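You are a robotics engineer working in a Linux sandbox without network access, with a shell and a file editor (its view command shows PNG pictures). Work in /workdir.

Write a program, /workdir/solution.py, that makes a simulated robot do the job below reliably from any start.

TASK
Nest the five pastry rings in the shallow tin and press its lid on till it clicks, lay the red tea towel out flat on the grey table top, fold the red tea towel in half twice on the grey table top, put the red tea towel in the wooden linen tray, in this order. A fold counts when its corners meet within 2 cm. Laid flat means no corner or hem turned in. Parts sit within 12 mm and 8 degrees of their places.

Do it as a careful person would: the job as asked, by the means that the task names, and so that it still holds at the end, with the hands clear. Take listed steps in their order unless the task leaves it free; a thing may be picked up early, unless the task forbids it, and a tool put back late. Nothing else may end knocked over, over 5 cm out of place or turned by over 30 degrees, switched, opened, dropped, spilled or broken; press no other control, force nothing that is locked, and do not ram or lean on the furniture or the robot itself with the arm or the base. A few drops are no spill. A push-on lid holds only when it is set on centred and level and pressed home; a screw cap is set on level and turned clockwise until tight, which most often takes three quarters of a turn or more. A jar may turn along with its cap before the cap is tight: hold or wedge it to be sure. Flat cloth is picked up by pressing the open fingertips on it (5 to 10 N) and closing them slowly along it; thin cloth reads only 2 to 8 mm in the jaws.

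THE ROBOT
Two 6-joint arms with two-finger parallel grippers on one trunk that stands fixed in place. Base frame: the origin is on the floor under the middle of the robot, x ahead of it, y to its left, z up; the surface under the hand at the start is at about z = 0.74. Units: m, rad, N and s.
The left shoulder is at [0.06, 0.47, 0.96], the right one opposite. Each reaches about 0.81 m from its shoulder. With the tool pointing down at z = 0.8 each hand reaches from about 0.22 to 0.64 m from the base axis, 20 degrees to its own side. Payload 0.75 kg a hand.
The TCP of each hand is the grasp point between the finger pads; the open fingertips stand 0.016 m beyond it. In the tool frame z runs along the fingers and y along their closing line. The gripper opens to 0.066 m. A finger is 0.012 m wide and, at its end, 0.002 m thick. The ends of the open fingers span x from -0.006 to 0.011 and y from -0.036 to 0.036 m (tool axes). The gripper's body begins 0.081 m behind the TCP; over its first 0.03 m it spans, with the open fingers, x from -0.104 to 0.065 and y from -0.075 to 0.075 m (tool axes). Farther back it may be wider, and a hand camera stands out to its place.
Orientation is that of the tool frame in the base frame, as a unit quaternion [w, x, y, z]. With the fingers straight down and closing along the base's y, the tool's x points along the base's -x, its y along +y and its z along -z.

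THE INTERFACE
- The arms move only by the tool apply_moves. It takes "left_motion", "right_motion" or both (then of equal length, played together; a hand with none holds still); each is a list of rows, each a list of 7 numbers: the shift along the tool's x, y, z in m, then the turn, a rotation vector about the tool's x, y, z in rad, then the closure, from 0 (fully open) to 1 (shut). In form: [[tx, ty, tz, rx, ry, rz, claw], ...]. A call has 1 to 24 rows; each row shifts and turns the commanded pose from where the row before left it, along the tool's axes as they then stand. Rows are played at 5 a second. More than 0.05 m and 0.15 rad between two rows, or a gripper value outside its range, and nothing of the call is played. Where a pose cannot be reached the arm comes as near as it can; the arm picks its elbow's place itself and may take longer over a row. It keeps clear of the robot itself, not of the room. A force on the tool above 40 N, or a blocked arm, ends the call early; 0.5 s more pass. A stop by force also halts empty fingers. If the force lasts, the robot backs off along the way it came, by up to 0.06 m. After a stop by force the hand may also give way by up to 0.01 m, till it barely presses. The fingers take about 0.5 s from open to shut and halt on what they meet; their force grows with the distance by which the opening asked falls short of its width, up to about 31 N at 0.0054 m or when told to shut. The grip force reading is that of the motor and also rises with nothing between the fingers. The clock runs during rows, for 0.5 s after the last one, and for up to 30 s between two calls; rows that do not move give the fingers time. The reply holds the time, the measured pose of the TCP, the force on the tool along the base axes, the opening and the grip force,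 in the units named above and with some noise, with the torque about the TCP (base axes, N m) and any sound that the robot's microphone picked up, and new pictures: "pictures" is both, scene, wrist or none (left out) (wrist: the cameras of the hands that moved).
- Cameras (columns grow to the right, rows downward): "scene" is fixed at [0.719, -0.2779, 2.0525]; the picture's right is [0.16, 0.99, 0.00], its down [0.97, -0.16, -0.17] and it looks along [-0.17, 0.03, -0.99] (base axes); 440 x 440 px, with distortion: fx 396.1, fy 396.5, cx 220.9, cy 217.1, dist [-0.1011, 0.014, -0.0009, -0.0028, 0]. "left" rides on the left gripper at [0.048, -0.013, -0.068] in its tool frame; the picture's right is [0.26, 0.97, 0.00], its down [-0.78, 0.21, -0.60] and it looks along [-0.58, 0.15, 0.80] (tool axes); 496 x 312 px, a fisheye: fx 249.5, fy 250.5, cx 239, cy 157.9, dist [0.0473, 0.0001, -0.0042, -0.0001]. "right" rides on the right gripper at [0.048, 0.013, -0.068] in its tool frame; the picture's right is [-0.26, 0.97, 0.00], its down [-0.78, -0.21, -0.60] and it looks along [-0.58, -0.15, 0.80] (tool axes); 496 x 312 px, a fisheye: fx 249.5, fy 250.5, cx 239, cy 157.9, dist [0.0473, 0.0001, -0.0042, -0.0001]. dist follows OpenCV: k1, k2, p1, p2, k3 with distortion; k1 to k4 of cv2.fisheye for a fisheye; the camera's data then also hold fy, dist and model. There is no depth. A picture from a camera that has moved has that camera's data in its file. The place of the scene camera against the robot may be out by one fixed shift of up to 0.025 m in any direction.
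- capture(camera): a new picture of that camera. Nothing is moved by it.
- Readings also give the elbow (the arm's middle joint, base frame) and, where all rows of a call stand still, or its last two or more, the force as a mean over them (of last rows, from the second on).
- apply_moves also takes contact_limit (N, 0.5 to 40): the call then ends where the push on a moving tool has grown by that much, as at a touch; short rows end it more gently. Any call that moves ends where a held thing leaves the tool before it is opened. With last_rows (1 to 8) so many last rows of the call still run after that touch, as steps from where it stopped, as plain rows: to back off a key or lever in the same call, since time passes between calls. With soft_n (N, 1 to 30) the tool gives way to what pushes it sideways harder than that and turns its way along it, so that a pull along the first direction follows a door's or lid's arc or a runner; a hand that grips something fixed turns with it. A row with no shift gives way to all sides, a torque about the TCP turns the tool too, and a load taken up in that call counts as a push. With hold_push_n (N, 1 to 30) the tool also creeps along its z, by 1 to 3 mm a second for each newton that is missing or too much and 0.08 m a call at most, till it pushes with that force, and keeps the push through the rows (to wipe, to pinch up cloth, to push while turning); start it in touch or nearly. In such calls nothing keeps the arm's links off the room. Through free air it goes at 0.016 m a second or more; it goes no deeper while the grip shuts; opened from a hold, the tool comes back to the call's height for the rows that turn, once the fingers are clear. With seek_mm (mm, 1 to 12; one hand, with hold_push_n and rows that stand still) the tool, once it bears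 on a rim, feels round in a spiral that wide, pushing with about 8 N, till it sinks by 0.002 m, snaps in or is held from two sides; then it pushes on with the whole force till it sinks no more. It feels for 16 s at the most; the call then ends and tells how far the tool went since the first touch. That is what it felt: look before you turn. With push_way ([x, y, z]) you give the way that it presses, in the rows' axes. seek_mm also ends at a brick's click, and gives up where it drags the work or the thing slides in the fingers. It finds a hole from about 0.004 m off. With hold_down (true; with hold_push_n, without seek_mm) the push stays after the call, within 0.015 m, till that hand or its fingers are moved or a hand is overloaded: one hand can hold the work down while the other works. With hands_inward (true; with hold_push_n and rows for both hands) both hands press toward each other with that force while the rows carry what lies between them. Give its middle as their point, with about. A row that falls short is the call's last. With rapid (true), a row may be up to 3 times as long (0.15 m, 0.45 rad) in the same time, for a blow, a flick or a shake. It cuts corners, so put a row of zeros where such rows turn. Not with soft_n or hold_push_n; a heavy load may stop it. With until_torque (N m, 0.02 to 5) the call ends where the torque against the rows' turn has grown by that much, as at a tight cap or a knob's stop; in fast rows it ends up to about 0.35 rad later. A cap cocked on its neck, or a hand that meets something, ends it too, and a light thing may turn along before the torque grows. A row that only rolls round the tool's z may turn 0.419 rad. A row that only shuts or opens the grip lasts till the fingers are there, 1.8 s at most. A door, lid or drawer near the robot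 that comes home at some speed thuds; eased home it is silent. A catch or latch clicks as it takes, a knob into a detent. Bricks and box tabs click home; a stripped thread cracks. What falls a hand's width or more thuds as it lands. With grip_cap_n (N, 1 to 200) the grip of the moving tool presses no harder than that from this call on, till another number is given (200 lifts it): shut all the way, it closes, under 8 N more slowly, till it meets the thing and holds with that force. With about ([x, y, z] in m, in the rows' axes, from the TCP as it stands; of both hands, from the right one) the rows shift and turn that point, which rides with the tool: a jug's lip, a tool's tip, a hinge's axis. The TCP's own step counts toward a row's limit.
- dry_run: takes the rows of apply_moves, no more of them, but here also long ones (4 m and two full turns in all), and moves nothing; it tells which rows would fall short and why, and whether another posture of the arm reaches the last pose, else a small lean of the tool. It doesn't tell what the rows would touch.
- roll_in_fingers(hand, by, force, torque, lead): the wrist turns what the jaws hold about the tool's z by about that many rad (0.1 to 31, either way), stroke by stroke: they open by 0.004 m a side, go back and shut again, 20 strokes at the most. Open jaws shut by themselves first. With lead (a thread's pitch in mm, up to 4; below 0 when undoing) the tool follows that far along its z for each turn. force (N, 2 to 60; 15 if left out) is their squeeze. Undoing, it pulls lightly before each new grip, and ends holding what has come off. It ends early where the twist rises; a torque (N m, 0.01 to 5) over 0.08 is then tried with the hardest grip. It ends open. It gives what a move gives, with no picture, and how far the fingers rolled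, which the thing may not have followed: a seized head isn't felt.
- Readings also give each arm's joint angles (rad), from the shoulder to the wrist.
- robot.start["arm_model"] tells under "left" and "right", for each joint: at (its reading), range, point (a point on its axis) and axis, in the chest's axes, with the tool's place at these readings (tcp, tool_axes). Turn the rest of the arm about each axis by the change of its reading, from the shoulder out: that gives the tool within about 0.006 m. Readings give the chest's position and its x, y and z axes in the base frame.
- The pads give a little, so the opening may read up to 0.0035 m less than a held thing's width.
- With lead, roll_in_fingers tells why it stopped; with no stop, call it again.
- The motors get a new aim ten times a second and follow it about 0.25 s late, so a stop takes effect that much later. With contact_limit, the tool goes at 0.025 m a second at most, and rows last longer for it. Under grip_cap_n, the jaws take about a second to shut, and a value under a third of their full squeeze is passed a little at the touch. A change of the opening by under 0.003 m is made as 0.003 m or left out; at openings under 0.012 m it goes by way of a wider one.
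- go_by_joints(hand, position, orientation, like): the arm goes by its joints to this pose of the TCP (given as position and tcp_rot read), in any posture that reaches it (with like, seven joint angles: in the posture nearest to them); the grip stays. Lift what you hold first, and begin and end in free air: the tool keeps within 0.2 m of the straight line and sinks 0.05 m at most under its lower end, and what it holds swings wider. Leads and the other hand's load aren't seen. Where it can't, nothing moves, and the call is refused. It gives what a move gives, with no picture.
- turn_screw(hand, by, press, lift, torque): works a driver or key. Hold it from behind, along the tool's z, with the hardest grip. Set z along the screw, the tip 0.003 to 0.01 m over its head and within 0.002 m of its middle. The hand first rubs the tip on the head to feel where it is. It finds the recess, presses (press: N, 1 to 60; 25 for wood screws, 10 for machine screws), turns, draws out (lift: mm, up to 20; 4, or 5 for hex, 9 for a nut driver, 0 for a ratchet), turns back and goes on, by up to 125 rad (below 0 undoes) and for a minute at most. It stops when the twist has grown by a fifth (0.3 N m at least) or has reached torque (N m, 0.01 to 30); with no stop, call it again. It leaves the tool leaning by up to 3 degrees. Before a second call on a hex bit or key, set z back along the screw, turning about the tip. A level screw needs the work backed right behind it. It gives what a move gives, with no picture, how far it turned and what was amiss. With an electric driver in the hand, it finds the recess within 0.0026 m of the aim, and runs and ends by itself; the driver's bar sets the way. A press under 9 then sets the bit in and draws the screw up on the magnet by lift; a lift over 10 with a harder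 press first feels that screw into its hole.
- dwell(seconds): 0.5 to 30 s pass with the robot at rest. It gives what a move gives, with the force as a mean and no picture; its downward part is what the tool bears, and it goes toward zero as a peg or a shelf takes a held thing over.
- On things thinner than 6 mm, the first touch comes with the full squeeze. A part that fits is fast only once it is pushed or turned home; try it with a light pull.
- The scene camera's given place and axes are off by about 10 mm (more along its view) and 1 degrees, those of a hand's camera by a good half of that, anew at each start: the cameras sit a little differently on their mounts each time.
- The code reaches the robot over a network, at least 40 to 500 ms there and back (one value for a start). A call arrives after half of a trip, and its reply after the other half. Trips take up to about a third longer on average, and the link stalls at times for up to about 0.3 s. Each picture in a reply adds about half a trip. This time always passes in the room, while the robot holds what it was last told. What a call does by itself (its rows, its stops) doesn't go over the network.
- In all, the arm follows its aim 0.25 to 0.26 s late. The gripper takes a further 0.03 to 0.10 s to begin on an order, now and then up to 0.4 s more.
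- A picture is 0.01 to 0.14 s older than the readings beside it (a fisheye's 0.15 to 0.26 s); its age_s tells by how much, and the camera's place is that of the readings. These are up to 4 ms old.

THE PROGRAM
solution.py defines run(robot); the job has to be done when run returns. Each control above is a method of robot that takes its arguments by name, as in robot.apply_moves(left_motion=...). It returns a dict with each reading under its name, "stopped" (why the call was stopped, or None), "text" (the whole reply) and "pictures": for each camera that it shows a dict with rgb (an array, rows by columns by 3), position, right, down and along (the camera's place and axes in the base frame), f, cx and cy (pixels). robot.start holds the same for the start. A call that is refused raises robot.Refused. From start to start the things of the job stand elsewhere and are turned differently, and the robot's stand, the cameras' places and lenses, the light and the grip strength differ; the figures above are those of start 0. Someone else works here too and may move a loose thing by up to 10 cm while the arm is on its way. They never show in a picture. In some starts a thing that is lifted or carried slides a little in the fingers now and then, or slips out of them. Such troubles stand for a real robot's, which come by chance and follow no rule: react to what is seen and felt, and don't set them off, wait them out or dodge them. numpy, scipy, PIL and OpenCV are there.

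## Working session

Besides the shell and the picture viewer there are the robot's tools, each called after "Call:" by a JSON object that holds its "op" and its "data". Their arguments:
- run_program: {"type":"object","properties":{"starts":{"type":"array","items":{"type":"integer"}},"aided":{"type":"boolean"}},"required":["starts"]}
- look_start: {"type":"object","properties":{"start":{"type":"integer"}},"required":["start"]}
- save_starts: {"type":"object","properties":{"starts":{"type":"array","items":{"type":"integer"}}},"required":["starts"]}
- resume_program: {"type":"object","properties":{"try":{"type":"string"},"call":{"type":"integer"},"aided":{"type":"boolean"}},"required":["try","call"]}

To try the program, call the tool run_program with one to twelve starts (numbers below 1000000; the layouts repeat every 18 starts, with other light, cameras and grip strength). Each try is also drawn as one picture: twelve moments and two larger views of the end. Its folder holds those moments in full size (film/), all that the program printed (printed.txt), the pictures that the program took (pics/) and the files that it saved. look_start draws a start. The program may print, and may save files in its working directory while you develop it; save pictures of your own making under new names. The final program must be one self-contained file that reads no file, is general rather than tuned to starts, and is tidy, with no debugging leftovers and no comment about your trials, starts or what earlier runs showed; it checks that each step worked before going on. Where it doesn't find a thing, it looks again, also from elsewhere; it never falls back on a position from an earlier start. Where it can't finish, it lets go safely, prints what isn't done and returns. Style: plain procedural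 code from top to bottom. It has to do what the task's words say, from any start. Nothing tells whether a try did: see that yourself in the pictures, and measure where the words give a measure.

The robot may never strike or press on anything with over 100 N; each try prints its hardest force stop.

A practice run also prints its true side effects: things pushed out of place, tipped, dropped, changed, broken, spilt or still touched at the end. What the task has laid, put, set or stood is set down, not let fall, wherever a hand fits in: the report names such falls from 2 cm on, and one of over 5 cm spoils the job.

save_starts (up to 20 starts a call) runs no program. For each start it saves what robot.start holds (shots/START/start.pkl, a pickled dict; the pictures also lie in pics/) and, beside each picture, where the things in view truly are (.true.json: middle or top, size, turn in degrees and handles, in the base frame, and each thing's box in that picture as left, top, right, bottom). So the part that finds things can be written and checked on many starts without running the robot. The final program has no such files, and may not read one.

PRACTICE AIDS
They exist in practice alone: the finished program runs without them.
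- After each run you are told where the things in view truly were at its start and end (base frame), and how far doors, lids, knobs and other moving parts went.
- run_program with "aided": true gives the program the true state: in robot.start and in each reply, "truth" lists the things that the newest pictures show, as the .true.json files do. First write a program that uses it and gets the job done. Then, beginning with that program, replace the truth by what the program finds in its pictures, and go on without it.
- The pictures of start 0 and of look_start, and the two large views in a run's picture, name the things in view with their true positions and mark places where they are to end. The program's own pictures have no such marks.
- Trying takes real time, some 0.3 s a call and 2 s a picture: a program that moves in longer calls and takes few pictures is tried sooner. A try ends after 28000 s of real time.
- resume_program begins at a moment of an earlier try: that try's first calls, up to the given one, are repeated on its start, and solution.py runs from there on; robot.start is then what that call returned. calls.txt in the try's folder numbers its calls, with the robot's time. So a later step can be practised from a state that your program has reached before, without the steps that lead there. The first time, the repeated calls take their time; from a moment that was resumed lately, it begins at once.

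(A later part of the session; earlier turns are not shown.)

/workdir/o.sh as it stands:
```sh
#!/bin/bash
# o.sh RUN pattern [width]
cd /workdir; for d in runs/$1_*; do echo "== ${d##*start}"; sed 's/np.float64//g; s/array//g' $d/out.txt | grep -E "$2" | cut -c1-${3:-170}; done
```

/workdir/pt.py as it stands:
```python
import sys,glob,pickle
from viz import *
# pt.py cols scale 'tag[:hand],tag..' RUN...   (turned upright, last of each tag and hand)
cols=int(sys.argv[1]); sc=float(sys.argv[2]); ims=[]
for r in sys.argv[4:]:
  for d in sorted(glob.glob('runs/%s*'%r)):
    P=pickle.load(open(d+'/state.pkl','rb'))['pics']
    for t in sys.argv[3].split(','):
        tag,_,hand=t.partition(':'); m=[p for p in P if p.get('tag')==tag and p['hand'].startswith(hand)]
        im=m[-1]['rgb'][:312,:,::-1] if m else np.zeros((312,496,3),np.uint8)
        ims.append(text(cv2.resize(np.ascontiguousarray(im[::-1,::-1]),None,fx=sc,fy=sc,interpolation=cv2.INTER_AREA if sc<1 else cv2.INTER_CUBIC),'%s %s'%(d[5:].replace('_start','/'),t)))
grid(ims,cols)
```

View /workdir/v/a.png

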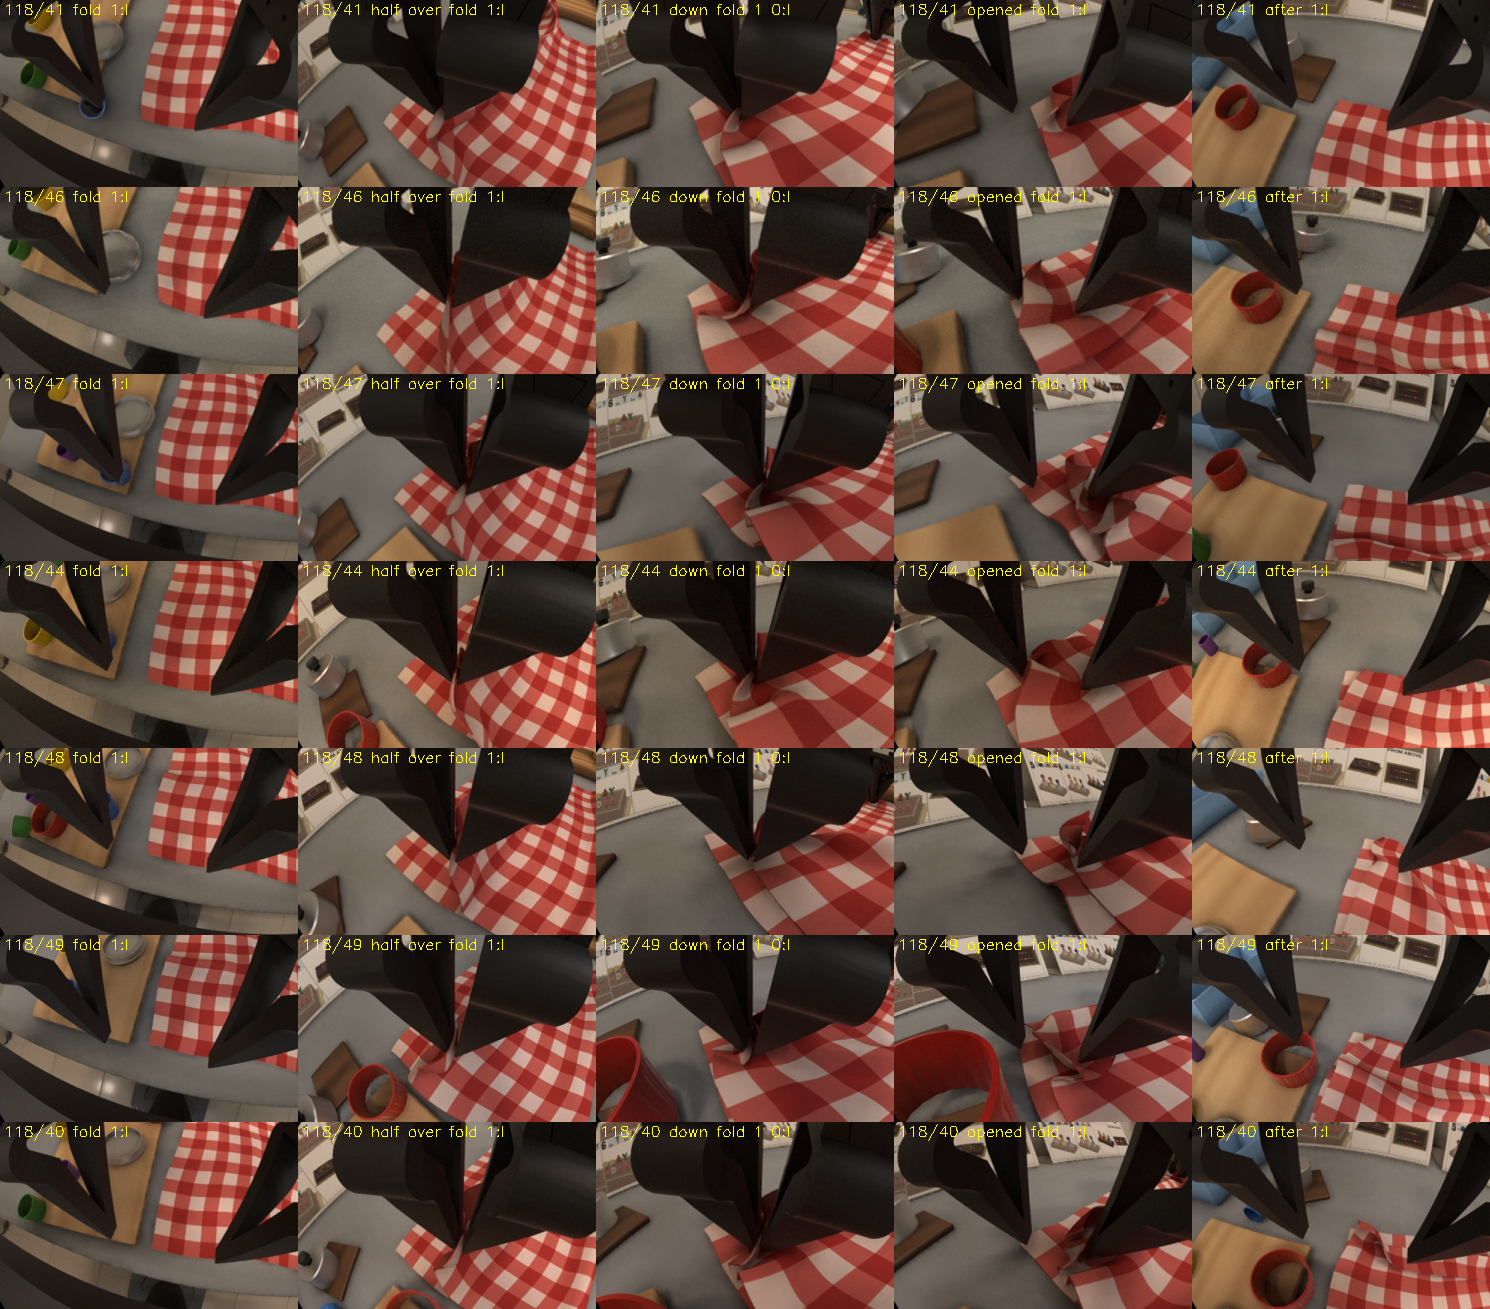

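```bash
cd /workdir; ls exp | tr '\n' ' '
```

```text
base0.py base1.py cloth0.py cloth1.py cloth2.py cloth3.py cloth4.py cloth5.py cloth6.py cloth7.py dev.py e1.py e10.py e11.py e12.py e13.py e14.py e15.py e16.py e17.py e18.py e19.py e2.py e20.py e21.py e22.py e23.py e24.py e25.py e26.py e27.py e28.py e29.py e3.py e30.py e31.py e32.py e33.py e34.py e35.py e36.py e4.py e40.py e41.py e42.py e43.py e44.py e5.py e50.py e51.py e52.py e53.py e54.py e55.py e56.py e57.py e58.py e59.py e6.py e60.py e61.py e62.py e63.py e64.py e65.py e66.py e67.py e68.py e69.py e7.py e70.py e71.py e72.py e73.py e74.py e8.py e9.py f2.py g2.py h2.py k2.py m2.py n1.py n2.py n3.py qf.py view.py w1.py 
```

```bash
cd /workdir && ./o.sh 117 'drawn in|half|placed|opened|released|combed|patted|FOLD1|STACK' 110 | head -90; cat exp/n3.py | head -70
```

```text
== 37
[175.2] drawn in A-D [-324, -31, 205] B-C [-332, 38, 209] C [545, -299, 743] D [534, 52, 741] top 0.959 open 0
[175.2] MARK drawn in 175.2
[175.2] half 0.14130771174131815 {'left': 0.04720321609239702, 'right': 0.04773499581775539}
[188.2] released 1 A-D [2, -6, 11] B-C [-9, 21, 10] C [545, -298, 745] D [535, 53, 741] top 0.76 open 0.51 spr
[188.2] released [2, -6, 11] [-8, 21, 10]
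[198.9] STACK pressed A,B,C from D [[3, -4, 9], [12, -339, 0], [14, -348, 0]] tips [6, -339, 0] spread 348
[200.6] FOLD1 A-D [2, -4, 11] B-C [1, 10, 2] C [546, -298, 744] D [533, 54, 741] top 0.76 open 0.52 spread 352
[258.5] STACK over A,B,C from D [[11, 1, 2], [8, 16, 47], [11, 47, 21]] tips [19, 37, 22] spread 53
[262.5] released A-D [-17, -32, -17] B-C [12, 0, -1] C [344, -221, 744] D [341, -184, 758] top 0.775 open 0.27
[262.5] STACK released A,B,C from D [[12, 0, -1], [-20, 5, -3], [-3, 37, 14]] tips [7, 8, 91] spread 43
[262.5] MARK released 262.5
[272.6] STACK pressed A,B,C from D [[10, 0, 1], [-22, 5, 1], [-4, 35, 18]] tips [0, 7, 3] spread 41
[277.1] STACK FOLD2 A,B,C from D [[11, 0, 0], [-21, 5, -1], [-2, 38, 16]] tips [-3, 20, 95] spread 43
== 40
[197.5] drawn in A-D [-335, -29, 199] B-C [-327, 34, 217] C [539, -314, 741] D [535, 37, 744] top 0.964 open 0
[197.5] MARK drawn in 197.5
[197.5] half 0.14379821475603816 {'left': 0.044017636036223814, 'right': 0.04596778054251213}
[211.2] released 1 A-D [18, -20, 12] B-C [-11, 8, 20] C [539, -314, 741] D [535, 38, 741] top 0.761 open 0.51 
[211.2] released [18, -20, 12] [-11, 8, 20]
[224.8] STACK pressed A,B,C from D [[18, -20, 12], [-7, -339, 1], [5, -350, -1]] tips [-4, -342, -5] spread 35
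[226.6] FOLD1 A-D [19, -20, 12] B-C [-6, 5, 11] C [538, -315, 741] D [534, 39, 741] top 0.758 open 0.51 spread
[316.5] STACK over A,B,C from D [[3, 7, 11], [16, 24, 43], [11, 60, 40]] tips [19, 40, 26] spread 73
[321.8] released A-D [12, -39, -18] B-C [3, 7, 11] C [376, -249, 741] D [341, -200, 759] top 0.785 open 0.24 s
[321.8] STACK released A,B,C from D [[3, 7, 11], [-23, 10, 0], [-35, 49, 18]] tips [9, 4, 96] spread 63
[321.8] MARK released 321.8
[335.4] STACK pressed A,B,C from D [[-5, -4, 1], [-43, 2, 1], [-44, 28, 10]] tips [-2, 10, -1] spread 53
== 41
[178.2] drawn in A-D [-336, -39, 198] B-C [-350, 18, 210] C [561, -265, 745] D [544, 84, 746] top 0.958 open 0
[178.2] MARK drawn in 178.2
[178.2] half 0.1465745248994352 {'left': 0.04485394462576163, 'right': 0.0463410554978339}
[192.0] released 1 A-D [-1, -6, 14] B-C [-15, 16, 9] C [560, -265, 746] D [546, 85, 741] top 0.759 open 0.52 s
[192.0] released [-1, -6, 14] [-14, 17, 9]
[204.9] STACK pressed A,B,C from D [[0, -1, 5], [-3, -335, 3], [11, -348, 0]] tips [5, -343, 1] spread 348
[206.7] FOLD1 A-D [1, -3, 9] B-C [-10, 10, 5] C [558, -267, 745] D [545, 86, 741] top 0.759 open 0.52 spread 3
[268.3] STACK over A,B,C from D [[10, 12, 5], [6, 25, 45], [11, 53, 22]] tips [19, 46, 22] spread 58
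[272.9] released A-D [-18, -29, -20] B-C [10, 12, 5] C [350, -229, 745] D [346, -190, 763] top 0.778 open 0.28
[272.9] STACK released A,B,C from D [[10, 12, 5], [-22, 10, -2], [-4, 39, 18]] tips [8, 14, 91] spread 43
[272.9] MARK released 272.9
[284.9] STACK pressed A,B,C from D [[9, 3, 0], [-27, 10, -1], [-15, 20, 0]] tips [0, 16, 2] spread 37
[289.7] STACK FOLD2 A,B,C from D [[10, 5, 0], [-27, 10, -3], [-12, 24, 13]] tips [1, 29, 92] spread 37
== 42
[176.2] drawn in A-D [-333, -22, 194] B-C [-327, 44, 210] C [541, -320, 745] D [539, 30, 746] top 0.963 open 0
[176.2] MARK drawn in 176.2
[176.2] half 0.14283050680116383 {'left': 0.0454412384814255, 'right': 0.04878098964819736}
[190.9] released 1 A-D [4, -11, 14] B-C [-9, 16, 13] C [541, -320, 746] D [540, 31, 741] top 0.759 open 0.51 s
[190.9] released [4, -11, 14] [-9, 16, 13]
[203.3] STACK pressed A,B,C from D [[4, -9, 12], [5, -347, 2], [0, -350, 1]] tips [-7, -341, 7] spread 350
[205.0] FOLD1 A-D [5, -8, 12] B-C [2, 4, 2] C [541, -320, 746] D [540, 32, 741] top 0.759 open 0.51 spread 352
[263.8] STACK over A,B,C from D [[4, 4, 4], [10, 25, 40], [145, 156, 6]] tips [20, 44, 24] spread 213
[268.8] released A-D [-159, -148, 1] B-C [5, 2, 1] C [367, -246, 744] D [514, -89, 748] top 0.777 open 0.29 sp
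[268.8] STACK released A,B,C from D [[5, 2, 1], [-12, 9, 5], [147, 157, 4]] tips [15, 10, 95] spread 217
[268.8] MARK released 268.8
[279.2] STACK pressed A,B,C from D [[4, 0, 1], [-12, 10, 1], [148, 157, 7]] tips [7, 15, 6] spread 217
[283.5] STACK FOLD2 A,B,C from D [[6, 1, 1], [-12, 9, 4], [149, 156, 5]] tips [4, 24, 93] spread 218
== 43
[176.8] drawn in A-D [-331, -12, 207] B-C [-327, 50, 212] C [537, -350, 743] D [543, 0, 741] top 0.959 open 0.
[176.8] MARK drawn in 176.8
[176.8] half 0.14379817432593944 {'left': 0.04650223888870781, 'right': 0.04910511017778056}
[191.1] released 1 A-D [12, -29, 17] B-C [-18, 4, 12] C [539, -350, 743] D [542, 1, 741] top 0.759 open 0.52 s
[191.1] released [12, -29, 17] [-18, 4, 12]
[202.1] STACK pressed A,B,C from D [[17, -19, 6], [-5, -364, 1], [0, -354, -1]] tips [-10, -347, 5] spread 364
[204.0] FOLD1 A-D [17, -19, 8] B-C [-8, -9, 4] C [542, -346, 744] D [537, 8, 741] top 0.758 open 0.52 spread 3
== 44
[269.5] drawn in A-D [-325, -21, 205] B-C [-328, 42, 197] C [540, -288, 745] D [532, 63, 741] top 0.964 open 0
[269.5] MARK drawn in 269.5
[269.5] half 0.1450014929531224 {'left': 0.04729336692844497, 'right': 0.04649227862551575}
[288.0] released 1 A-D [5, -9, 11] B-C [-30, 28, 7] C [543, -288, 745] D [532, 63, 741] top 0.761 open 0.5 spr
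[288.0] released [5, -9, 11] [-29, 29, 7]
[302.1] STACK pressed A,B,C from D [[5, -9, 11], [-20, -324, 12], [9, -352, 0]] tips [2, -346, 2] spread 352
[304.5] FOLD1 A-D [4, -9, 11] B-C [-29, 29, 8] C [542, -289, 744] D [532, 65, 741] top 0.761 open 0.51 spread 
== 46
== 47
[179.3] drawn in A-D [-334, -41, 202] B-C [-351, 13, 205] C [557, -307, 746] D [540, 41, 742] top 0.961 open 0
[179.3] MARK drawn in 179.3
[179.3] half 0.14499188031664517 {'left': 0.044634762332849576, 'right': 0.04465506464300389}
[193.8] released 1 A-D [-7, -9, 16] B-C [-19, 17, 9] C [557, -307, 746] D [540, 42, 741] top 0.76 open 0.51 sp
[193.8] released [-7, -9, 16] [-18, 18, 9]
[205.8] STACK pressed A,B,C from D [[-5, -7, 10], [1, -332, 12], [20, -348, 0]] tips [12, -341, 0] spread 349
[207.6] FOLD1 A-D [-5, -7, 12] B-C [-18, 16, 8] C [559, -307, 747] D [539, 44, 741] top 0.759 open 0.52 spread
[265.6] STACK over A,B,C from D [[15, 20, 9], [10, 27, 47], [22, 65, 25]] tips [26, 52, 23] spread 73
[270.3] released A-D [-7, -26, -33] B-C [15, 21, 9] C [324, -239, 746] D [314, -195, 774] top 0.78 open 0.27 s
[270.3] STACK released A,B,C from D [[15, 21, 9], [-17, 18, -5], [-10, 44, 28]] tips [14, 18, 91] spread 53
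[270.3] MARK released 270.3
[281.1] STACK pressed A,B,C from D [[19, 20, -3], [-7, 16, -5], [-5, 25, 21]] tips [26, 34, 0] spread 34
[285.8] STACK FOLD2 A,B,C from D [[19, 20, 3], [-8, 14, -5], [-10, 21, 19]] tips [26, 43, 90] spread 33
== 48
[186.5] drawn in A-D [-325, -45, 212] B-C [-343, 14, 210] C [555, -301, 745] D [539, 47, 741] top 0.965 open 0
[186.5] MARK drawn in 186.5
[186.5] half 0.14419682307433773 {'left': 0.047323717748128234, 'right': 0.04763138584724047}
mm = lambda v: (np.asarray(v) * 1000).round().astype(int).tolist()
_pairs = pairs
def pairs(tag):
    c = _pairs(tag)
    return c if c is None else c[S.get('perm', [0, 1, 2, 3])]
def first_fold(corners, lean=(25, 45), height=0.027):
    depth = grip_corners({h: (corners[k], -45 * SIDE[h], 0) for k, h in enumerate(HANDS)}, {'left': -90, 'right': 90}, 'grip 1'); pairs('scraped 1'); mark('scraped 1')
    S['facing'] = {'left': -135, 'right': 135}; lean = dict(zip(HANDS, lean))
    y, half = S['lane'], norm((tips('left') - tips('right'))[:2]) / 2 + 0.002
    carry([(0.25, y, TABLE + 0.13, 0), (0.215, y, TABLE + 0.265, 0), (0.215, y, TABLE + 0.205, 0)], half, speed=0.15, rest=2)
    snap('drawn in', *HANDS); c = pairs('drawn in'); mark('drawn in'); print('half', half, depth)
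    across = unit(at_height(c[3] - c[2], 0)); ahead = heading(across) - 90; u = level(ahead); middle = at_height((c[2] + c[3]) / 2, 0)
    ways = {}
    for h in HANDS:
        start = tips(h); ways[h] = []; end = middle + SIDE[h] * half * across - (depth[h] * 0.707 - 0.003) * u
        for t, z in ((0.25, 0.19), (0.5, 0.155), (0.72, 0.11), (0.86, 0.07), (0.94, 0.05), (1.0, height)):
            p = at_height(start + t * (end - start), TABLE + z); yaw = ahead + S['facing'][h] + 90 * SIDE[h] * t
            R = rot(np.radians(lean[h] * t) * np.cross(level(ahead - 135 * SIDE[h]), UP))
            choices = [(tilt / 20, posed(p, R @ hand_axes(yaw, tilt)), []) for tilt in range(0, 50, 5)]
            ways[h].append(handiest(h, choices))
        print(h, 'slack', [round(float(slack(h, *pose)), 2) for pose in ways[h]], 'z', ways[h][-1][1][:, 2])
    travel({h: w[:5] for h, w in ways.items()}, speed=0.12, rest=1); snap('hover 1', *HANDS); pairs('hover 1'); mark('hover 1')
    settle_both({h: w[5] for h, w in ways.items()}, speed=0.06, rest=1); snap('over 1', *HANDS)
    c = pairs('over'); held = {h: tips(h) for h in HANDS}; mark('over 1')
    local = lambda v: mm([v @ u, v @ across, v[2]])
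    print('tips from corners', local(held['left'] - c[3]), local(held['right'] - c[2]))
    work_jaws(HANDS, [0.03] * 4)
    out = {h: level(ahead + 55 * SIDE[h]) for h in HANDS}
    travel({h: [(tool(h)[0] + 0.025 * out[h] + 0.014 * UP, tool(h)[1]), (tool(h)[0] + 0.03 * out[h] + 0.07 * UP, tool(h)[1])] for h in HANDS}, speed=0.08)
    c = pairs('released 1'); print('released', local(c[0] - c[3]), local(c[1] - c[2]))
    comb({h: (held[h] - depth[h] * level(ahead - 135 * SIDE[h]), ahead - 135 * SIDE[h]) for h in HANDS}, {h: 0.012 for h in HANDS})
    c = pairs('FOLD1'); mark('fold 1')
    print('RESULT A-D', local(c[0] - c[3]), 'B-C', local(c[1] - c[2]), 'from tips', local(c[0] - held['left']), local(c[1] - held['right']), 'AB', mm(norm(c[0] - c[1])))
    see_corners({'left': (at_height(c[3], CLOTH_TOP), -135, -30), 'right': (at_height(c[2], CLOTH_TOP), 135, 0)}, 'fold 1'); pairs('fold 1')
    return c
def turn_on_table(middle, goal, turn, radius, halfway=105, bump=(0.01, -0.02)):
    ways = {h: [] for h in HANDS}
    for t in np.linspace(0, 1, 13):
        share = min(1.0, 1.2 * t)
        place = middle + t ** 2 * (goal - middle) + np.sin(np.pi * share) ** 0.7 * np.array([*bump, 0])
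        across = halfway + (share - 0.5) * turn
        for h in HANDS:
            point = at_height(place, CLOTH_TOP) + SIDE[h] * (radius + min(0.002, 0.01 * t)) * level(across)
            ways[h].append(reaching(h, point, across - 100 + 20 * SIDE[h]))
    print('turn slack', [min(round(float(slack(h, *p)), 2) for p in w) for h, w in ways.items()])
    fly_both({h: (way[0][0] + 0.04 * UP, way[0][1]) for h, way in ways.items()}, 0.81, claw=1)
    aims = bear_down({h: way[0] for h, way in ways.items()}, 5)
    travel({h: [(p + aims[h] - way[0][0], R) for p, R in way[1:]] for h, way in ways.items()}, speed=0.08)
    travel({h: [(tool(h)[0] + 0.04 * UP, tool(h)[1])] for h in HANDS})
def turn_half(c):
    ahead = heading(c[3] - c[2]) - 90
    middle = at_height((c[2] + c[3]) / 2 - 0.12 * level(ahead), CLOTH_TOP)
    goal = np.array([0.39, min(S['lane'] + 0.06, -0.1), CLOTH_TOP])
    turn_on_table(middle, goal, -80 - ahead, 0.105, 105, (max(0.01, 0.41 - middle[0]), -0.02))
    S['perm'] = [1, 0, 3, 2]
    c = pairs('turned'); mark('turned')
    return c
```

```bash
cd /workdir && for s in 38 43; do echo "== $s"; sed 's/np.float64//g; s/array//g' runs/118_start$s/out.txt | grep -E 'swung|spare|flat|short|scraped' | grep -v 'A-D' | cut -c1-200; done; cat t102.py; python3 t102.py 118_start38 118_start43
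```

```text
== 38
[72.1] corners flatten {'left': ([0.2455, -0.0066, 0.743], -68, 0.97), 'right': ([0.25, -0.3219, 0.743], 59, 0.96)}
[93.5] scraped [1, 2] [('left', 0.0021, 33.4), ('right', 0.0019, 33.2)]
[103.5] swung far 0.625 towel [[0.498, -0.02, 1.022], [0.504, -0.312, 1.017], [0.714, -0.341, 0.741], [0.742, 0.004, 0.741]] open 0.5 top 1.037
[120.6] spare 0.040 towel [[0.221, 0.003, 0.741], [0.242, -0.316, 0.741], [0.692, -0.339, 0.741], [0.727, 0.005, 0.741]] open 0.97 top 0.759
[144.8] flat near 0.225 towel [[0.216, 0.013, 0.741], [0.244, -0.305, 0.741], [0.689, -0.339, 0.741], [0.727, 0.005, 0.741]] open 0.97 top 0.759
[144.8] flat? [[0.223, 0.018], [0.255, -0.342], [0.717, -0.341], [0.734, 0.008]] sides [0.361 0.462 0.35  0.511] filled [1. 1. 1. 1.] area 0.99 scores [0.93 0.74 0.96 0.94]
[148.8] corners flatten {'left': ([0.222, 0.0155, 0.743], -41, 0.95), 'right': ([0.2163, -0.2978, 0.743], 17, 0.8)}
[162.3] corners flatten {'left': ([0.2492, 0.0168, 0.743], -44, 0.95), 'right': ([0.2384, -0.2946, 0.743], 17, 0.77)}
[185.7] scraped [1, 2] [('left', 0.0021, 32.8), ('right', 0.0026, 32.8)]
[196.1] swung far 0.625 towel [[0.5, -0.026, 1.015], [0.514, -0.315, 1.037], [0.723, -0.424, 0.741], [0.715, -0.076, 0.741]] open 0.48 top 1.059
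[208.0] spare 0.040 towel [[0.217, -0.01, 0.741], [0.241, -0.322, 0.748], [0.693, -0.398, 0.741], [0.682, -0.05, 0.741]] open 0.96 top 0.76
[230.6] flat near 0.225 towel [[0.209, -0.018, 0.741], [0.232, -0.34, 0.741], [0.695, -0.397, 0.741], [0.681, -0.049, 0.741]] open 0.96 top 0.757
[230.6] flat? [[0.215, -0.014], [0.244, -0.379], [0.704, -0.393], [0.711, -0.037]] sides [0.366 0.461 0.356 0.497] filled [1.   0.66 1.   1.  ] area 0.99 scores [0.93 0.71 0.93 0.97]
[235.1] corners flatten {'left': ([0.2145, -0.0164, 0.743], -42, 0.95), 'right': ([0.2397, -0.369, 0.743], 60, 0.73)}
[242.1] a move fell short: ["row 4 (row 4: the arm would meet the robot's body; short by 0.005 m and 0.0 rad)"]
[249.1] corners flatten {'left': ([0.227, -0.0134, 0.743], -46, 0.93), 'right': ([0.2276, -0.3585, 0.743], 53, 0.72)}
[260.2] corners flatten {'left': ([0.2402, -0.0171, 0.743], -47, 0.95), 'right': ([0.2417, -0.3573, 0.743], 49, 0.76)}
[282.0] scraped [1, 1] [('left', 0.0021, 33.5), ('right', 0.0022, 32.5)]
[291.7] swung far 0.625 towel [[0.496, -0.02, 1.01], [0.497, -0.302, 1.015], [0.703, -0.403, 0.741], [0.712, -0.057, 0.741]] open 0.5 top 1.033
[303.4] spare 0.040 towel [[0.229, 0.008, 0.741], [0.222, -0.3, 0.741], [0.662, -0.38, 0.741], [0.684, -0.035, 0.741]] open 0.94 top 0.754
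[327.3] flat near 0.225 towel [[0.222, 0.031, 0.741], [0.208, -0.285, 0.741], [0.65, -0.378, 0.741], [0.684, -0.035, 0.741]] open 0.96 top 0.755
[327.3] flat? [[0.227, 0.033], [0.221, -0.328], [0.676, -0.381], [0.715, -0.021]] sides [0.361 0.458 0.363 0.491] filled [1. 1. 1. 1.] area 0.98 scores [0.92 0.68 0.95 0.97]
    corners = spread_towel(); mark('flat')
    raise Trouble('the towel would not lie flat')
<run_path>.Trouble: the towel would not lie flat
== 43
[76.0] corners flatten {'left': ([0.2416, 0.0069, 0.743], -44, 0.95), 'right': ([0.2855, -0.2735, 0.743], 54, 0.83)}
[94.5] scraped [2, 2] [('left', 0.0022, 33.2), ('right', 0.002, 33.1)]
[104.6] swung far 0.637 towel [[0.525, -0.014, 1.002], [0.522, -0.299, 1.02], [0.776, -0.315, 0.741], [0.756, -0.004, 0.741]] open 0.48 top 1.033
[122.1] spare 0.013 towel [[0.25, 0.019, 0.75], [0.25, -0.318, 0.741], [0.759, -0.322, 0.742], [0.755, -0.005, 0.741]] open 0.96 top 0.76
[148.5] flat near 0.247 towel [[0.243, 0.02, 0.744], [0.249, -0.328, 0.741], [0.759, -0.322, 0.743], [0.754, -0.005, 0.741]] open 0.97 top 0.76
[148.5] flat? [[0.245, 0.023], [0.255, -0.328], [0.77, -0.314], [0.745, -0.005]] sides [0.351 0.516 0.31  0.501] filled [1.   1.   0.75 1.  ] area 0.97 scores [0.93 0.93 0.8  0.95]
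[152.8] corners flatten {'left': ([0.2438, 0.0226, 0.743], -40, 0.96), 'right': ([0.255, -0.3266, 0.743], 44, 0.97)}
[177.6] scraped [1, 1] [('left', 0.0019, 32.8), ('right', 0.002, 33.3)]
[187.3] swung far 0.637 towel [[0.505, -0.008, 1.03], [0.524, -0.3, 1.017], [0.709, -0.345, 0.741], [0.667, 0.002, 0.742]] open 0.42 top 1.036
[204.7] spare 0.003 towel [[0.224, 0.018, 0.742], [0.254, -0.304, 0.741], [0.711, -0.333, 0.741], [0.652, 0.012, 0.743]] open 0.93 top 0.759
[219.7] flat near 0.247 towel [[0.224, 0.018, 0.742], [0.254, -0.304, 0.741], [0.711, -0.333, 0.741], [0.652, 0.012, 0.743]] open 0.93 top 0.759
[219.7] flat? [[0.227, 0.021], [0.259, -0.326], [0.732, -0.331], [0.686, 0.029]] sides [0.349 0.473 0.363 0.459] filled [1. 1. 1. 1.] area 0.94 scores [0.9  0.87 0.86 0.95]
[224.0] corners flatten {'left': ([0.2258, 0.0206, 0.743], -38, 0.94), 'right': ([0.2602, -0.3242, 0.743], 68, 0.89)}
[237.8] corners flatten {'left': ([0.2338, 0.0245, 0.743], -42, 0.96), 'right': ([0.2567, -0.3231, 0.743], 65, 0.88)}
[255.3] a move fell short: stopped in row 6 (left hand): the held thing left the tool; the commanded pose is now the measured one
[264.3] corners flatten {'left': ([0.2352, 0.0211, 0.743], -43, 0.92), 'right': ([0.2317, -0.3018, 0.743], 38, 0.79)}
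[274.5] corners flatten {'left': ([0.2322, 0.0198, 0.743], -41, 0.92), 'right': ([0.2518, -0.3224, 0.743], 54, 0.94)}
[292.6] a move fell short: stopped in row 6 (right hand): the held thing left the tool; the commanded pose is now the measured one
[306.3] corners flatten {'left': ([0.2285, 0.0181, 0.743], -41, 0.94), 'right': ([0.2456, -0.3161, 0.743], 50, 0.79)}
[318.2] corners flatten {'left': ([0.24, 0.0199, 0.743], -43, 0.95), 'right': ([0.2402, -0.3122, 0.743], 44, 0.79)}
[338.3] a move fell short: stopped in row 6 (right hand): the force on the tool passed its limit at 40 N (the readings are from after the stop); the commanded pose is now the measured one
    corners = spread_towel(); mark('flat')
import sys,glob,pickle
from viz import *
ims=[]
for r in sys.argv[1:]:
  for d in sorted(glob.glob('runs/%s*'%r)):
    st=pickle.load(open(d+'/state.pkl','rb'))
    big=[c for c in st['charts'] if c.shape[0]>300]
    seen=set()
    for c in big:
        key=c[20:].sum()//200000
        t=tuple(c[:16,:28].ravel()[::7])
        if t in seen: ims[-1]=c; continue
        seen.add(t); ims.append(c)
grid(ims,6)
```

View /workdir/v/a.png

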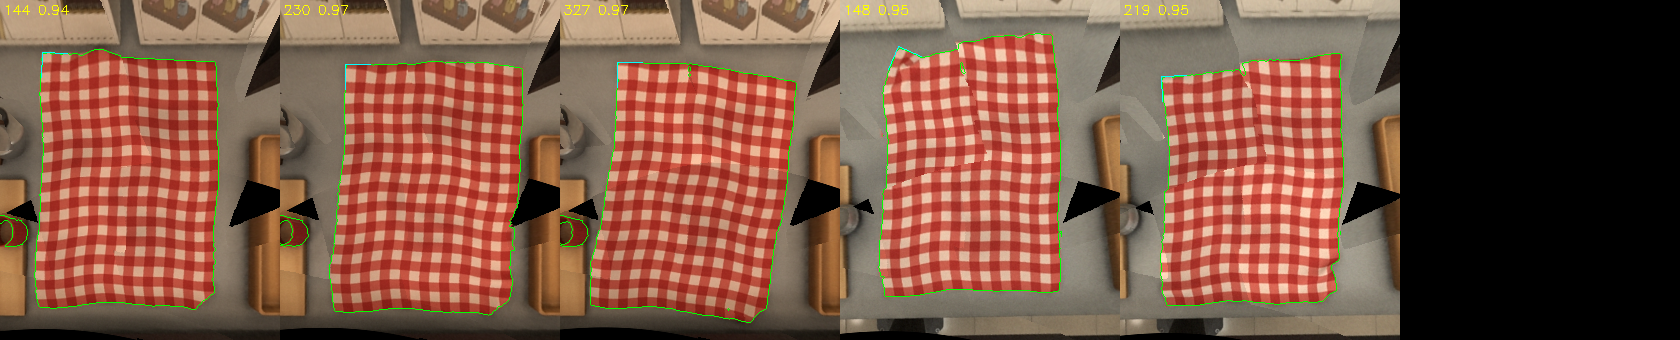

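```bash
cd /workdir && for s in 41 42 46 47 40; do echo "== $s"; sed 's/np.float64//g; s/array//g' runs/118_start$s/out.txt | awk '/MARK turned/{p=1} /MARK fold 2/{p=0} p' | grep -v -E 'MARK|Error|raise|drawn' | sed 's/ open 0.*spread/ sp/' | cut -c1-160; done; python3 pt.py 5 0.6 'half over fold 2:r,down fold 2 0:r,opened fold 2:r,combed fold 2:r,after 2:r' 118_start41 118_start42 118_start46 118_start47
```

```text
== 41
[279.5] corners fold 2 {'left': ([0.2228, 0.0134, 0.748], -30, 0.97), 'right': ([0.303, -0.228, 0.743], 61, 0.89)}
[279.5] fold 2 A-D [1, -5, 10] B-C [9, 1, 0] C [297, -220, 744] D [628, -121, 741] top 0.759 sp 346
[293.0] corners fold 2 {'left': ([0.2318, 0.0174, 0.748], -32, 0.96), 'right': ([0.3035, -0.2269, 0.743], 59, 0.89)}
[293.0] fold 2 A-D [1, -5, 10] B-C [11, 1, 0] C [297, -219, 744] D [629, -121, 741] top 0.759 sp 346
[307.1] corners fold 2 {'left': ([0.231, 0.0183, 0.748], -32, 0.96), 'right': ([0.3035, -0.227, 0.743], 60, 0.89)}
[307.1] fold 2 A-D [1, -5, 10] B-C [11, 1, 0] C [297, -219, 744] D [629, -121, 741] top 0.759 sp 346
[320.2] corners fold 2 {'left': ([0.2324, 0.0197, 0.748], -32, 0.96), 'right': ([0.3032, -0.2266, 0.743], 59, 0.89)}
[320.2] fold 2 A-D [1, -5, 10] B-C [10, 1, 0] C [297, -218, 744] D [629, -121, 741] top 0.76 sp 346
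[344.4] scraped [1, 2] [('left', 0.0025, 33.4), ('right', 0.0025, 33.0)]
[344.4] scraped 2 A-D [0, -6, 10] B-C [7, -7, 18] C [323, -183, 781] D [623, -128, 741] top 0.799 sp 308
[351.4] far corners {'right': (0.045, [510, -200, 743], [15, -26, 0], 139)}
[351.4] half over A-D [0, -5, 10] B-C [-6, -12, 19] C [407, -156, 842] D [499, -186, 741] top 0.861 sp 156
[361.8] down right z 5 off [-1, 0] below 0.114 [-4, -6] above 0.215 [42, -25] -12 miss [-3, -3]
[361.8] down A-D [-2, -9, 6] B-C [-9, -12, 18] C [459, -173, 757] D [494, -190, 741] top 0.78 sp 56
[373.9] down right z 4 off [-1, 0] below 0.117 [-8, -8] above 0.199 [42, -25] -12 miss [-1, -1]
[373.9] down A-D [-2, -9, 6] B-C [-9, -12, 18] C [453, -177, 757] D [489, -192, 741] top 0.782 sp 56
[376.0] opened A-D [-2, -8, 6] B-C [4, -14, -16] C [470, -186, 766] D [481, -187, 741] top 0.774 sp 27
[382.1] combed A-D [1, -9, 1] B-C [0, 1, -2] C [487, -185, 749] D [487, -169, 741] top 0.775 sp 18
[388.7] patted A-D [1, -8, 1] B-C [1, 0, -1] C [490, -179, 749] D [490, -164, 741] top 0.771 sp 17
[390.6] FOLD2 A-D [2, -9, 2] B-C [1, 0, -2] C [491, -176, 749] D [491, -160, 741] top 0.773 sp 18
[390.6] STACK FOLD2 A,B,C from D [[2, -9, 2], [1, -16, 6], [0, -16, 8]] spread 18 xy 16
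== 42
[266.4] corners fold 2 {'left': ([0.2438, -0.0082, 0.748], -34, 0.97), 'right': ([0.3199, -0.251, 0.743], 62, 0.96)}
[266.4] fold 2 A-D [-9, 9, 2] B-C [14, 17, 12] C [317, -250, 742] D [638, -110, 757] top 0.778 sp 351
[289.9] scraped [2, 2] [('left', 0.0027, 33.1), ('right', 0.0027, 32.8)]
[289.9] scraped 2 A-D [-8, 9, 1] B-C [11, -3, 2] C [339, -206, 781] D [633, -113, 758] top 0.788 sp 309
[296.9] far corners {'right': (0.146, [520, -182, 743], [19, 9, 0], 165)}
[296.9] half over A-D [-8, 10, 2] B-C [1, -12, 3] C [415, -178, 838] D [504, -186, 757] top 0.853 sp 122
[306.9] down right z 8 off [0, 2] below 0.134 [-1, -8] above 0.141 [16, -34] 12 miss [26, 4]
[306.9] down A-D [-9, 8, 5] B-C [-2, -12, 4] C [471, -155, 757] D [503, -194, 754] top 0.779 sp 51
[319.1] down right z 9 off [0, 0] below 0.134 [6, -8] above 0.154 [17, -31] 12 miss [6, -3]
[319.1] down A-D [-4, 8, 5] B-C [-4, -12, 2] C [498, -150, 758] D [513, -193, 744] top 0.775 sp 48
[327.7] down right z 10 off [1, 0] below 0.156 [8, -8] above 0.149 [17, -31] 12 miss [1, -2]
[327.7] down A-D [-2, 7, 3] B-C [-4, -12, 3] C [505, -151, 759] D [514, -193, 744] top 0.776 sp 45
[329.7] opened A-D [-2, 6, 0] B-C [13, -17, -16] C [516, -154, 764] D [511, -187, 744] top 0.776 sp 39
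[335.5] combed A-D [0, 6, 4] B-C [-10, 3, -5] C [539, -175, 746] D [513, -193, 744] top 0.777 sp 32
[339.7] patted A-D [0, 6, 0] B-C [-9, 2, 0] C [536, -173, 740] D [513, -193, 741] top 0.776 sp 30
[341.5] FOLD2 A-D [0, 6, 3] B-C [-10, 5, -6] C [537, -176, 747] D [513, -193, 744] top 0.776 sp 30
[341.5] STACK FOLD2 A,B,C from D [[0, 6, 3], [14, 22, -3], [24, 17, 3]] spread 30 xy 29
== 46
[315.7] corners fold 2 {'left': ([0.2358, -0.0324, 0.748], -36, 0.97), 'right': ([0.2966, -0.2796, 0.743], 56, 0.95)}
[315.7] fold 2 A-D [-10, 27, 8] B-C [12, 8, 1] C [295, -276, 743] D [637, -197, 741] top 0.763 sp 351
[339.5] scraped [1, 2] [('left', 0.0024, 33.1), ('right', 0.0026, 32.9)]
[339.5] scraped 2 A-D [-10, 27, 8] B-C [5, -3, 7] C [322, -236, 792] D [632, -201, 741] top 0.799 sp 316
[346.2] far corners {'right': (0.156, [523, -205, 743], [40, 31, 0], 160)}
[346.2] half over A-D [-9, 27, 8] B-C [-4, -8, 7] C [401, -221, 854] D [496, -237, 741] top 0.861 sp 156
[357.9] down right z 6 off [0, 1] below 0.144 [-8, -1] above 0.165 [52, -48] 6 miss [-18, 22]
[357.9] down A-D [-1, 25, 4] B-C [-4, -8, 7] C [475, -178, 769] D [481, -238, 741] top 0.776 sp 66
[367.7] down right z 6 off [-1, 1] below 0.141 [-8, -8] above 0.174 [51, -48] 6 miss [2, -8]
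[367.7] down A-D [-1, 25, 5] B-C [-4, -8, 7] C [456, -154, 770] D [466, -218, 741] top 0.777 sp 71
[378.8] down right z 6 off [0, 0] below 0.146 [-8, -8] above 0.164 [52, -48] 6 miss [-1, 0]
[378.8] down A-D [-1, 25, 5] B-C [-3, -8, 7] C [458, -162, 769] D [467, -224, 741] top 0.776 sp 69
[380.8] opened A-D [0, 24, 3] B-C [7, -14, -20] C [480, -174, 767] D [459, -221, 741] top 0.773 sp 58
[386.2] combed A-D [2, 24, 4] B-C [-8, -2, -2] C [511, -174, 751] D [465, -214, 741] top 0.766 sp 62
[390.8] patted A-D [2, 23, 2] B-C [-5, -3, -1] C [510, -173, 743] D [465, -213, 741] top 0.767 sp 60
[392.4] FOLD2 A-D [1, 23, 4] B-C [-6, -4, 0] C [510, -174, 746] D [465, -213, 741] top 0.766 sp 60
[392.4] STACK FOLD2 A,B,C from D [[1, 23, 4], [39, 35, 5], [45, 39, 5]] spread 60 xy 60
== 47
[309.3] corners fold 2 {'left': ([0.2309, -0.0092, 0.748], -35, 0.97), 'right': ([0.2947, -0.2597, 0.743], 60, 0.96)}
[309.3] fold 2 A-D [-11, 28, 9] B-C [6, -3, 2] C [285, -253, 743] D [626, -179, 741] top 0.764 sp 349
[322.9] corners fold 2 {'left': ([0.2353, -0.0101, 0.748], -34, 0.97), 'right': ([0.2941, -0.2595, 0.743], 60, 0.96)}
[322.9] fold 2 A-D [-11, 28, 9] B-C [5, -3, 2] C [285, -253, 743] D [626, -179, 741] top 0.764 sp 349
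[348.9] scraped [1, 2] [('left', 0.0025, 33.1), ('right', 0.0025, 33.2)]
[348.9] scraped 2 A-D [-11, 27, 9] B-C [4, -2, -2] C [308, -215, 787] D [622, -182, 741] top 0.795 sp 319
[356.0] far corners {'right': (0.162, [498, -213, 743], [16, 0, 0], 139)}
[356.0] half over A-D [-10, 28, 9] B-C [-1, -6, -3] C [390, -186, 845] D [493, -206, 741] top 0.859 sp 148
[366.4] down right z 5 off [-2, 3] below 0.129 [4, -8] above 0.156 [63, -33] -9 miss [-15, -1]
[366.4] down A-D [-12, 31, 10] B-C [-1, -7, -3] C [444, -180, 763] D [479, -207, 741] top 0.782 sp 49
[376.6] down right z 5 off [0, 0] below 0.147 [-8, -8] above 0.166 [63, -33] -9 miss [-12, -2]
[376.6] down A-D [-11, 32, 11] B-C [-1, -6, -3] C [429, -180, 763] D [463, -211, 741] top 0.78 sp 51
[386.3] down right z 5 off [0, 0] below 0.254 [-8, -8] above 0.172 [63, -33] -9 miss [1, 1]
[386.3] down A-D [-10, 32, 11] B-C [0, -6, -3] C [416, -182, 763] D [449, -214, 741] top 0.781 sp 51
[388.5] opened A-D [-9, 32, 13] B-C [12, -18, -2] C [414, -171, 767] D [443, -212, 741] top 0.777 sp 57
[394.5] combed A-D [-6, 29, 8] B-C [2, 15, 6] C [448, -202, 750] D [449, -202, 741] top 0.796 sp 31
    pairs('patted')  # dev
    ~~~~~^^^^^^^^^^
  File "solution.py", line 2154, in pairs
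    t = truth().get('red tea towel')
        ~~~~~^^
  File "solution.py", line 2074, in truth
    r = call('capture', camera='scene')
  File "solution.py", line 2052, in call
                                                    ^^^^^^^^^^^^^^^^^^^^^^^^^^^^^^^^

[400.6] saved state at call 197 clock 400.6
== 40
[313.7] corners fold 2 {'left': ([0.2425, 0.0073, 0.748], -37, 0.97), 'right': ([0.2791, -0.2258, 0.743], 51, 0.97)}
[313.7] fold 2 A-D [-15, 52, 16] B-C [11, 73, 6] C [275, -229, 743] D [623, -178, 741] top 0.771 sp 352
[339.1] scraped [1, 2] [('left', 0.0031, 33.3), ('right', 0.0023, 32.7)]
[339.1] scraped 2 A-D [-16, 57, 9] B-C [-17, 46, -15] C [307, -198, 792] D [620, -178, 741] top 0.792 sp 333
[346.1] far corners {'right': (0.144, [486, -191, 743], [12, 9, 0], 148)}
[346.1] half over A-D [-16, 58, 8] B-C [11, 48, -19] C [385, -186, 855] D [483, -198, 741] top 0.855 sp 151
[356.2] down right z 4 off [-2, 0] below 0.139 [-4, -3] above 0.188 [62, -35] -9 miss [-24, 7]
[356.2] down A-D [-1, 56, 4] B-C [18, 25, -2] C [437, -171, 771] D [477, -200, 742] top 0.776 sp 64
[367.4] down right z 4 off [-2, 0] below 0.156 [-7, -8] above 0.185 [39, -35] -12 miss [22, -5]
[367.4] down A-D [-1, 53, 6] B-C [11, 24, -7] C [411, -164, 771] D [458, -192, 741] top 0.774 sp 67
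[377.3] down right z 3 off [-1, 0] below 0.147 [-6, -8] above 0.191 [62, -35] -9 miss [-20, 0]
[377.3] down A-D [-1, 53, 3] B-C [15, 35, -3] C [431, -169, 771] D [476, -193, 741] top 0.774 sp 71
[387.0] down right z 4 off [-2, -1] below 0.197 [-8, -8] above 0.179 [62, -35] -9 miss [0, 0]
[387.0] down A-D [-1, 52, 10] B-C [13, 26, -5] C [409, -169, 771] D [464, -192, 741] top 0.775 sp 69
[389.2] opened A-D [-1, 54, 10] B-C [24, 39, 3] C [406, -171, 769] D [464, -193, 741] top 0.775 sp 76
[394.8] combed A-D [-2, 53, 3] B-C [18, 41, -12] C [455, -179, 757] D [466, -186, 741] top 0.772 sp 53
[399.9] patted A-D [-1, 53, 6] B-C [17, 40, 6] C [456, -179, 742] D [465, -187, 741] top 0.768 sp 53
    ~~~~~^^^^^^^^^
  File "solution.py", line 2168, in stack
    c = pairs(tag)
  File "solution.py", line 2154, in pairs
    t = truth().get('red tea towel')
        ~~~~~^^
  File "solution.py", line 2074, in truth
    r = call('capture', camera='scene')
  File "solution.py", line 2052, in call
                                                    ^^^^^^^^^^^^^^^^^^^^^^^^^^^^^^^^

[401.7] saved state at call 203 clock 401.7
```

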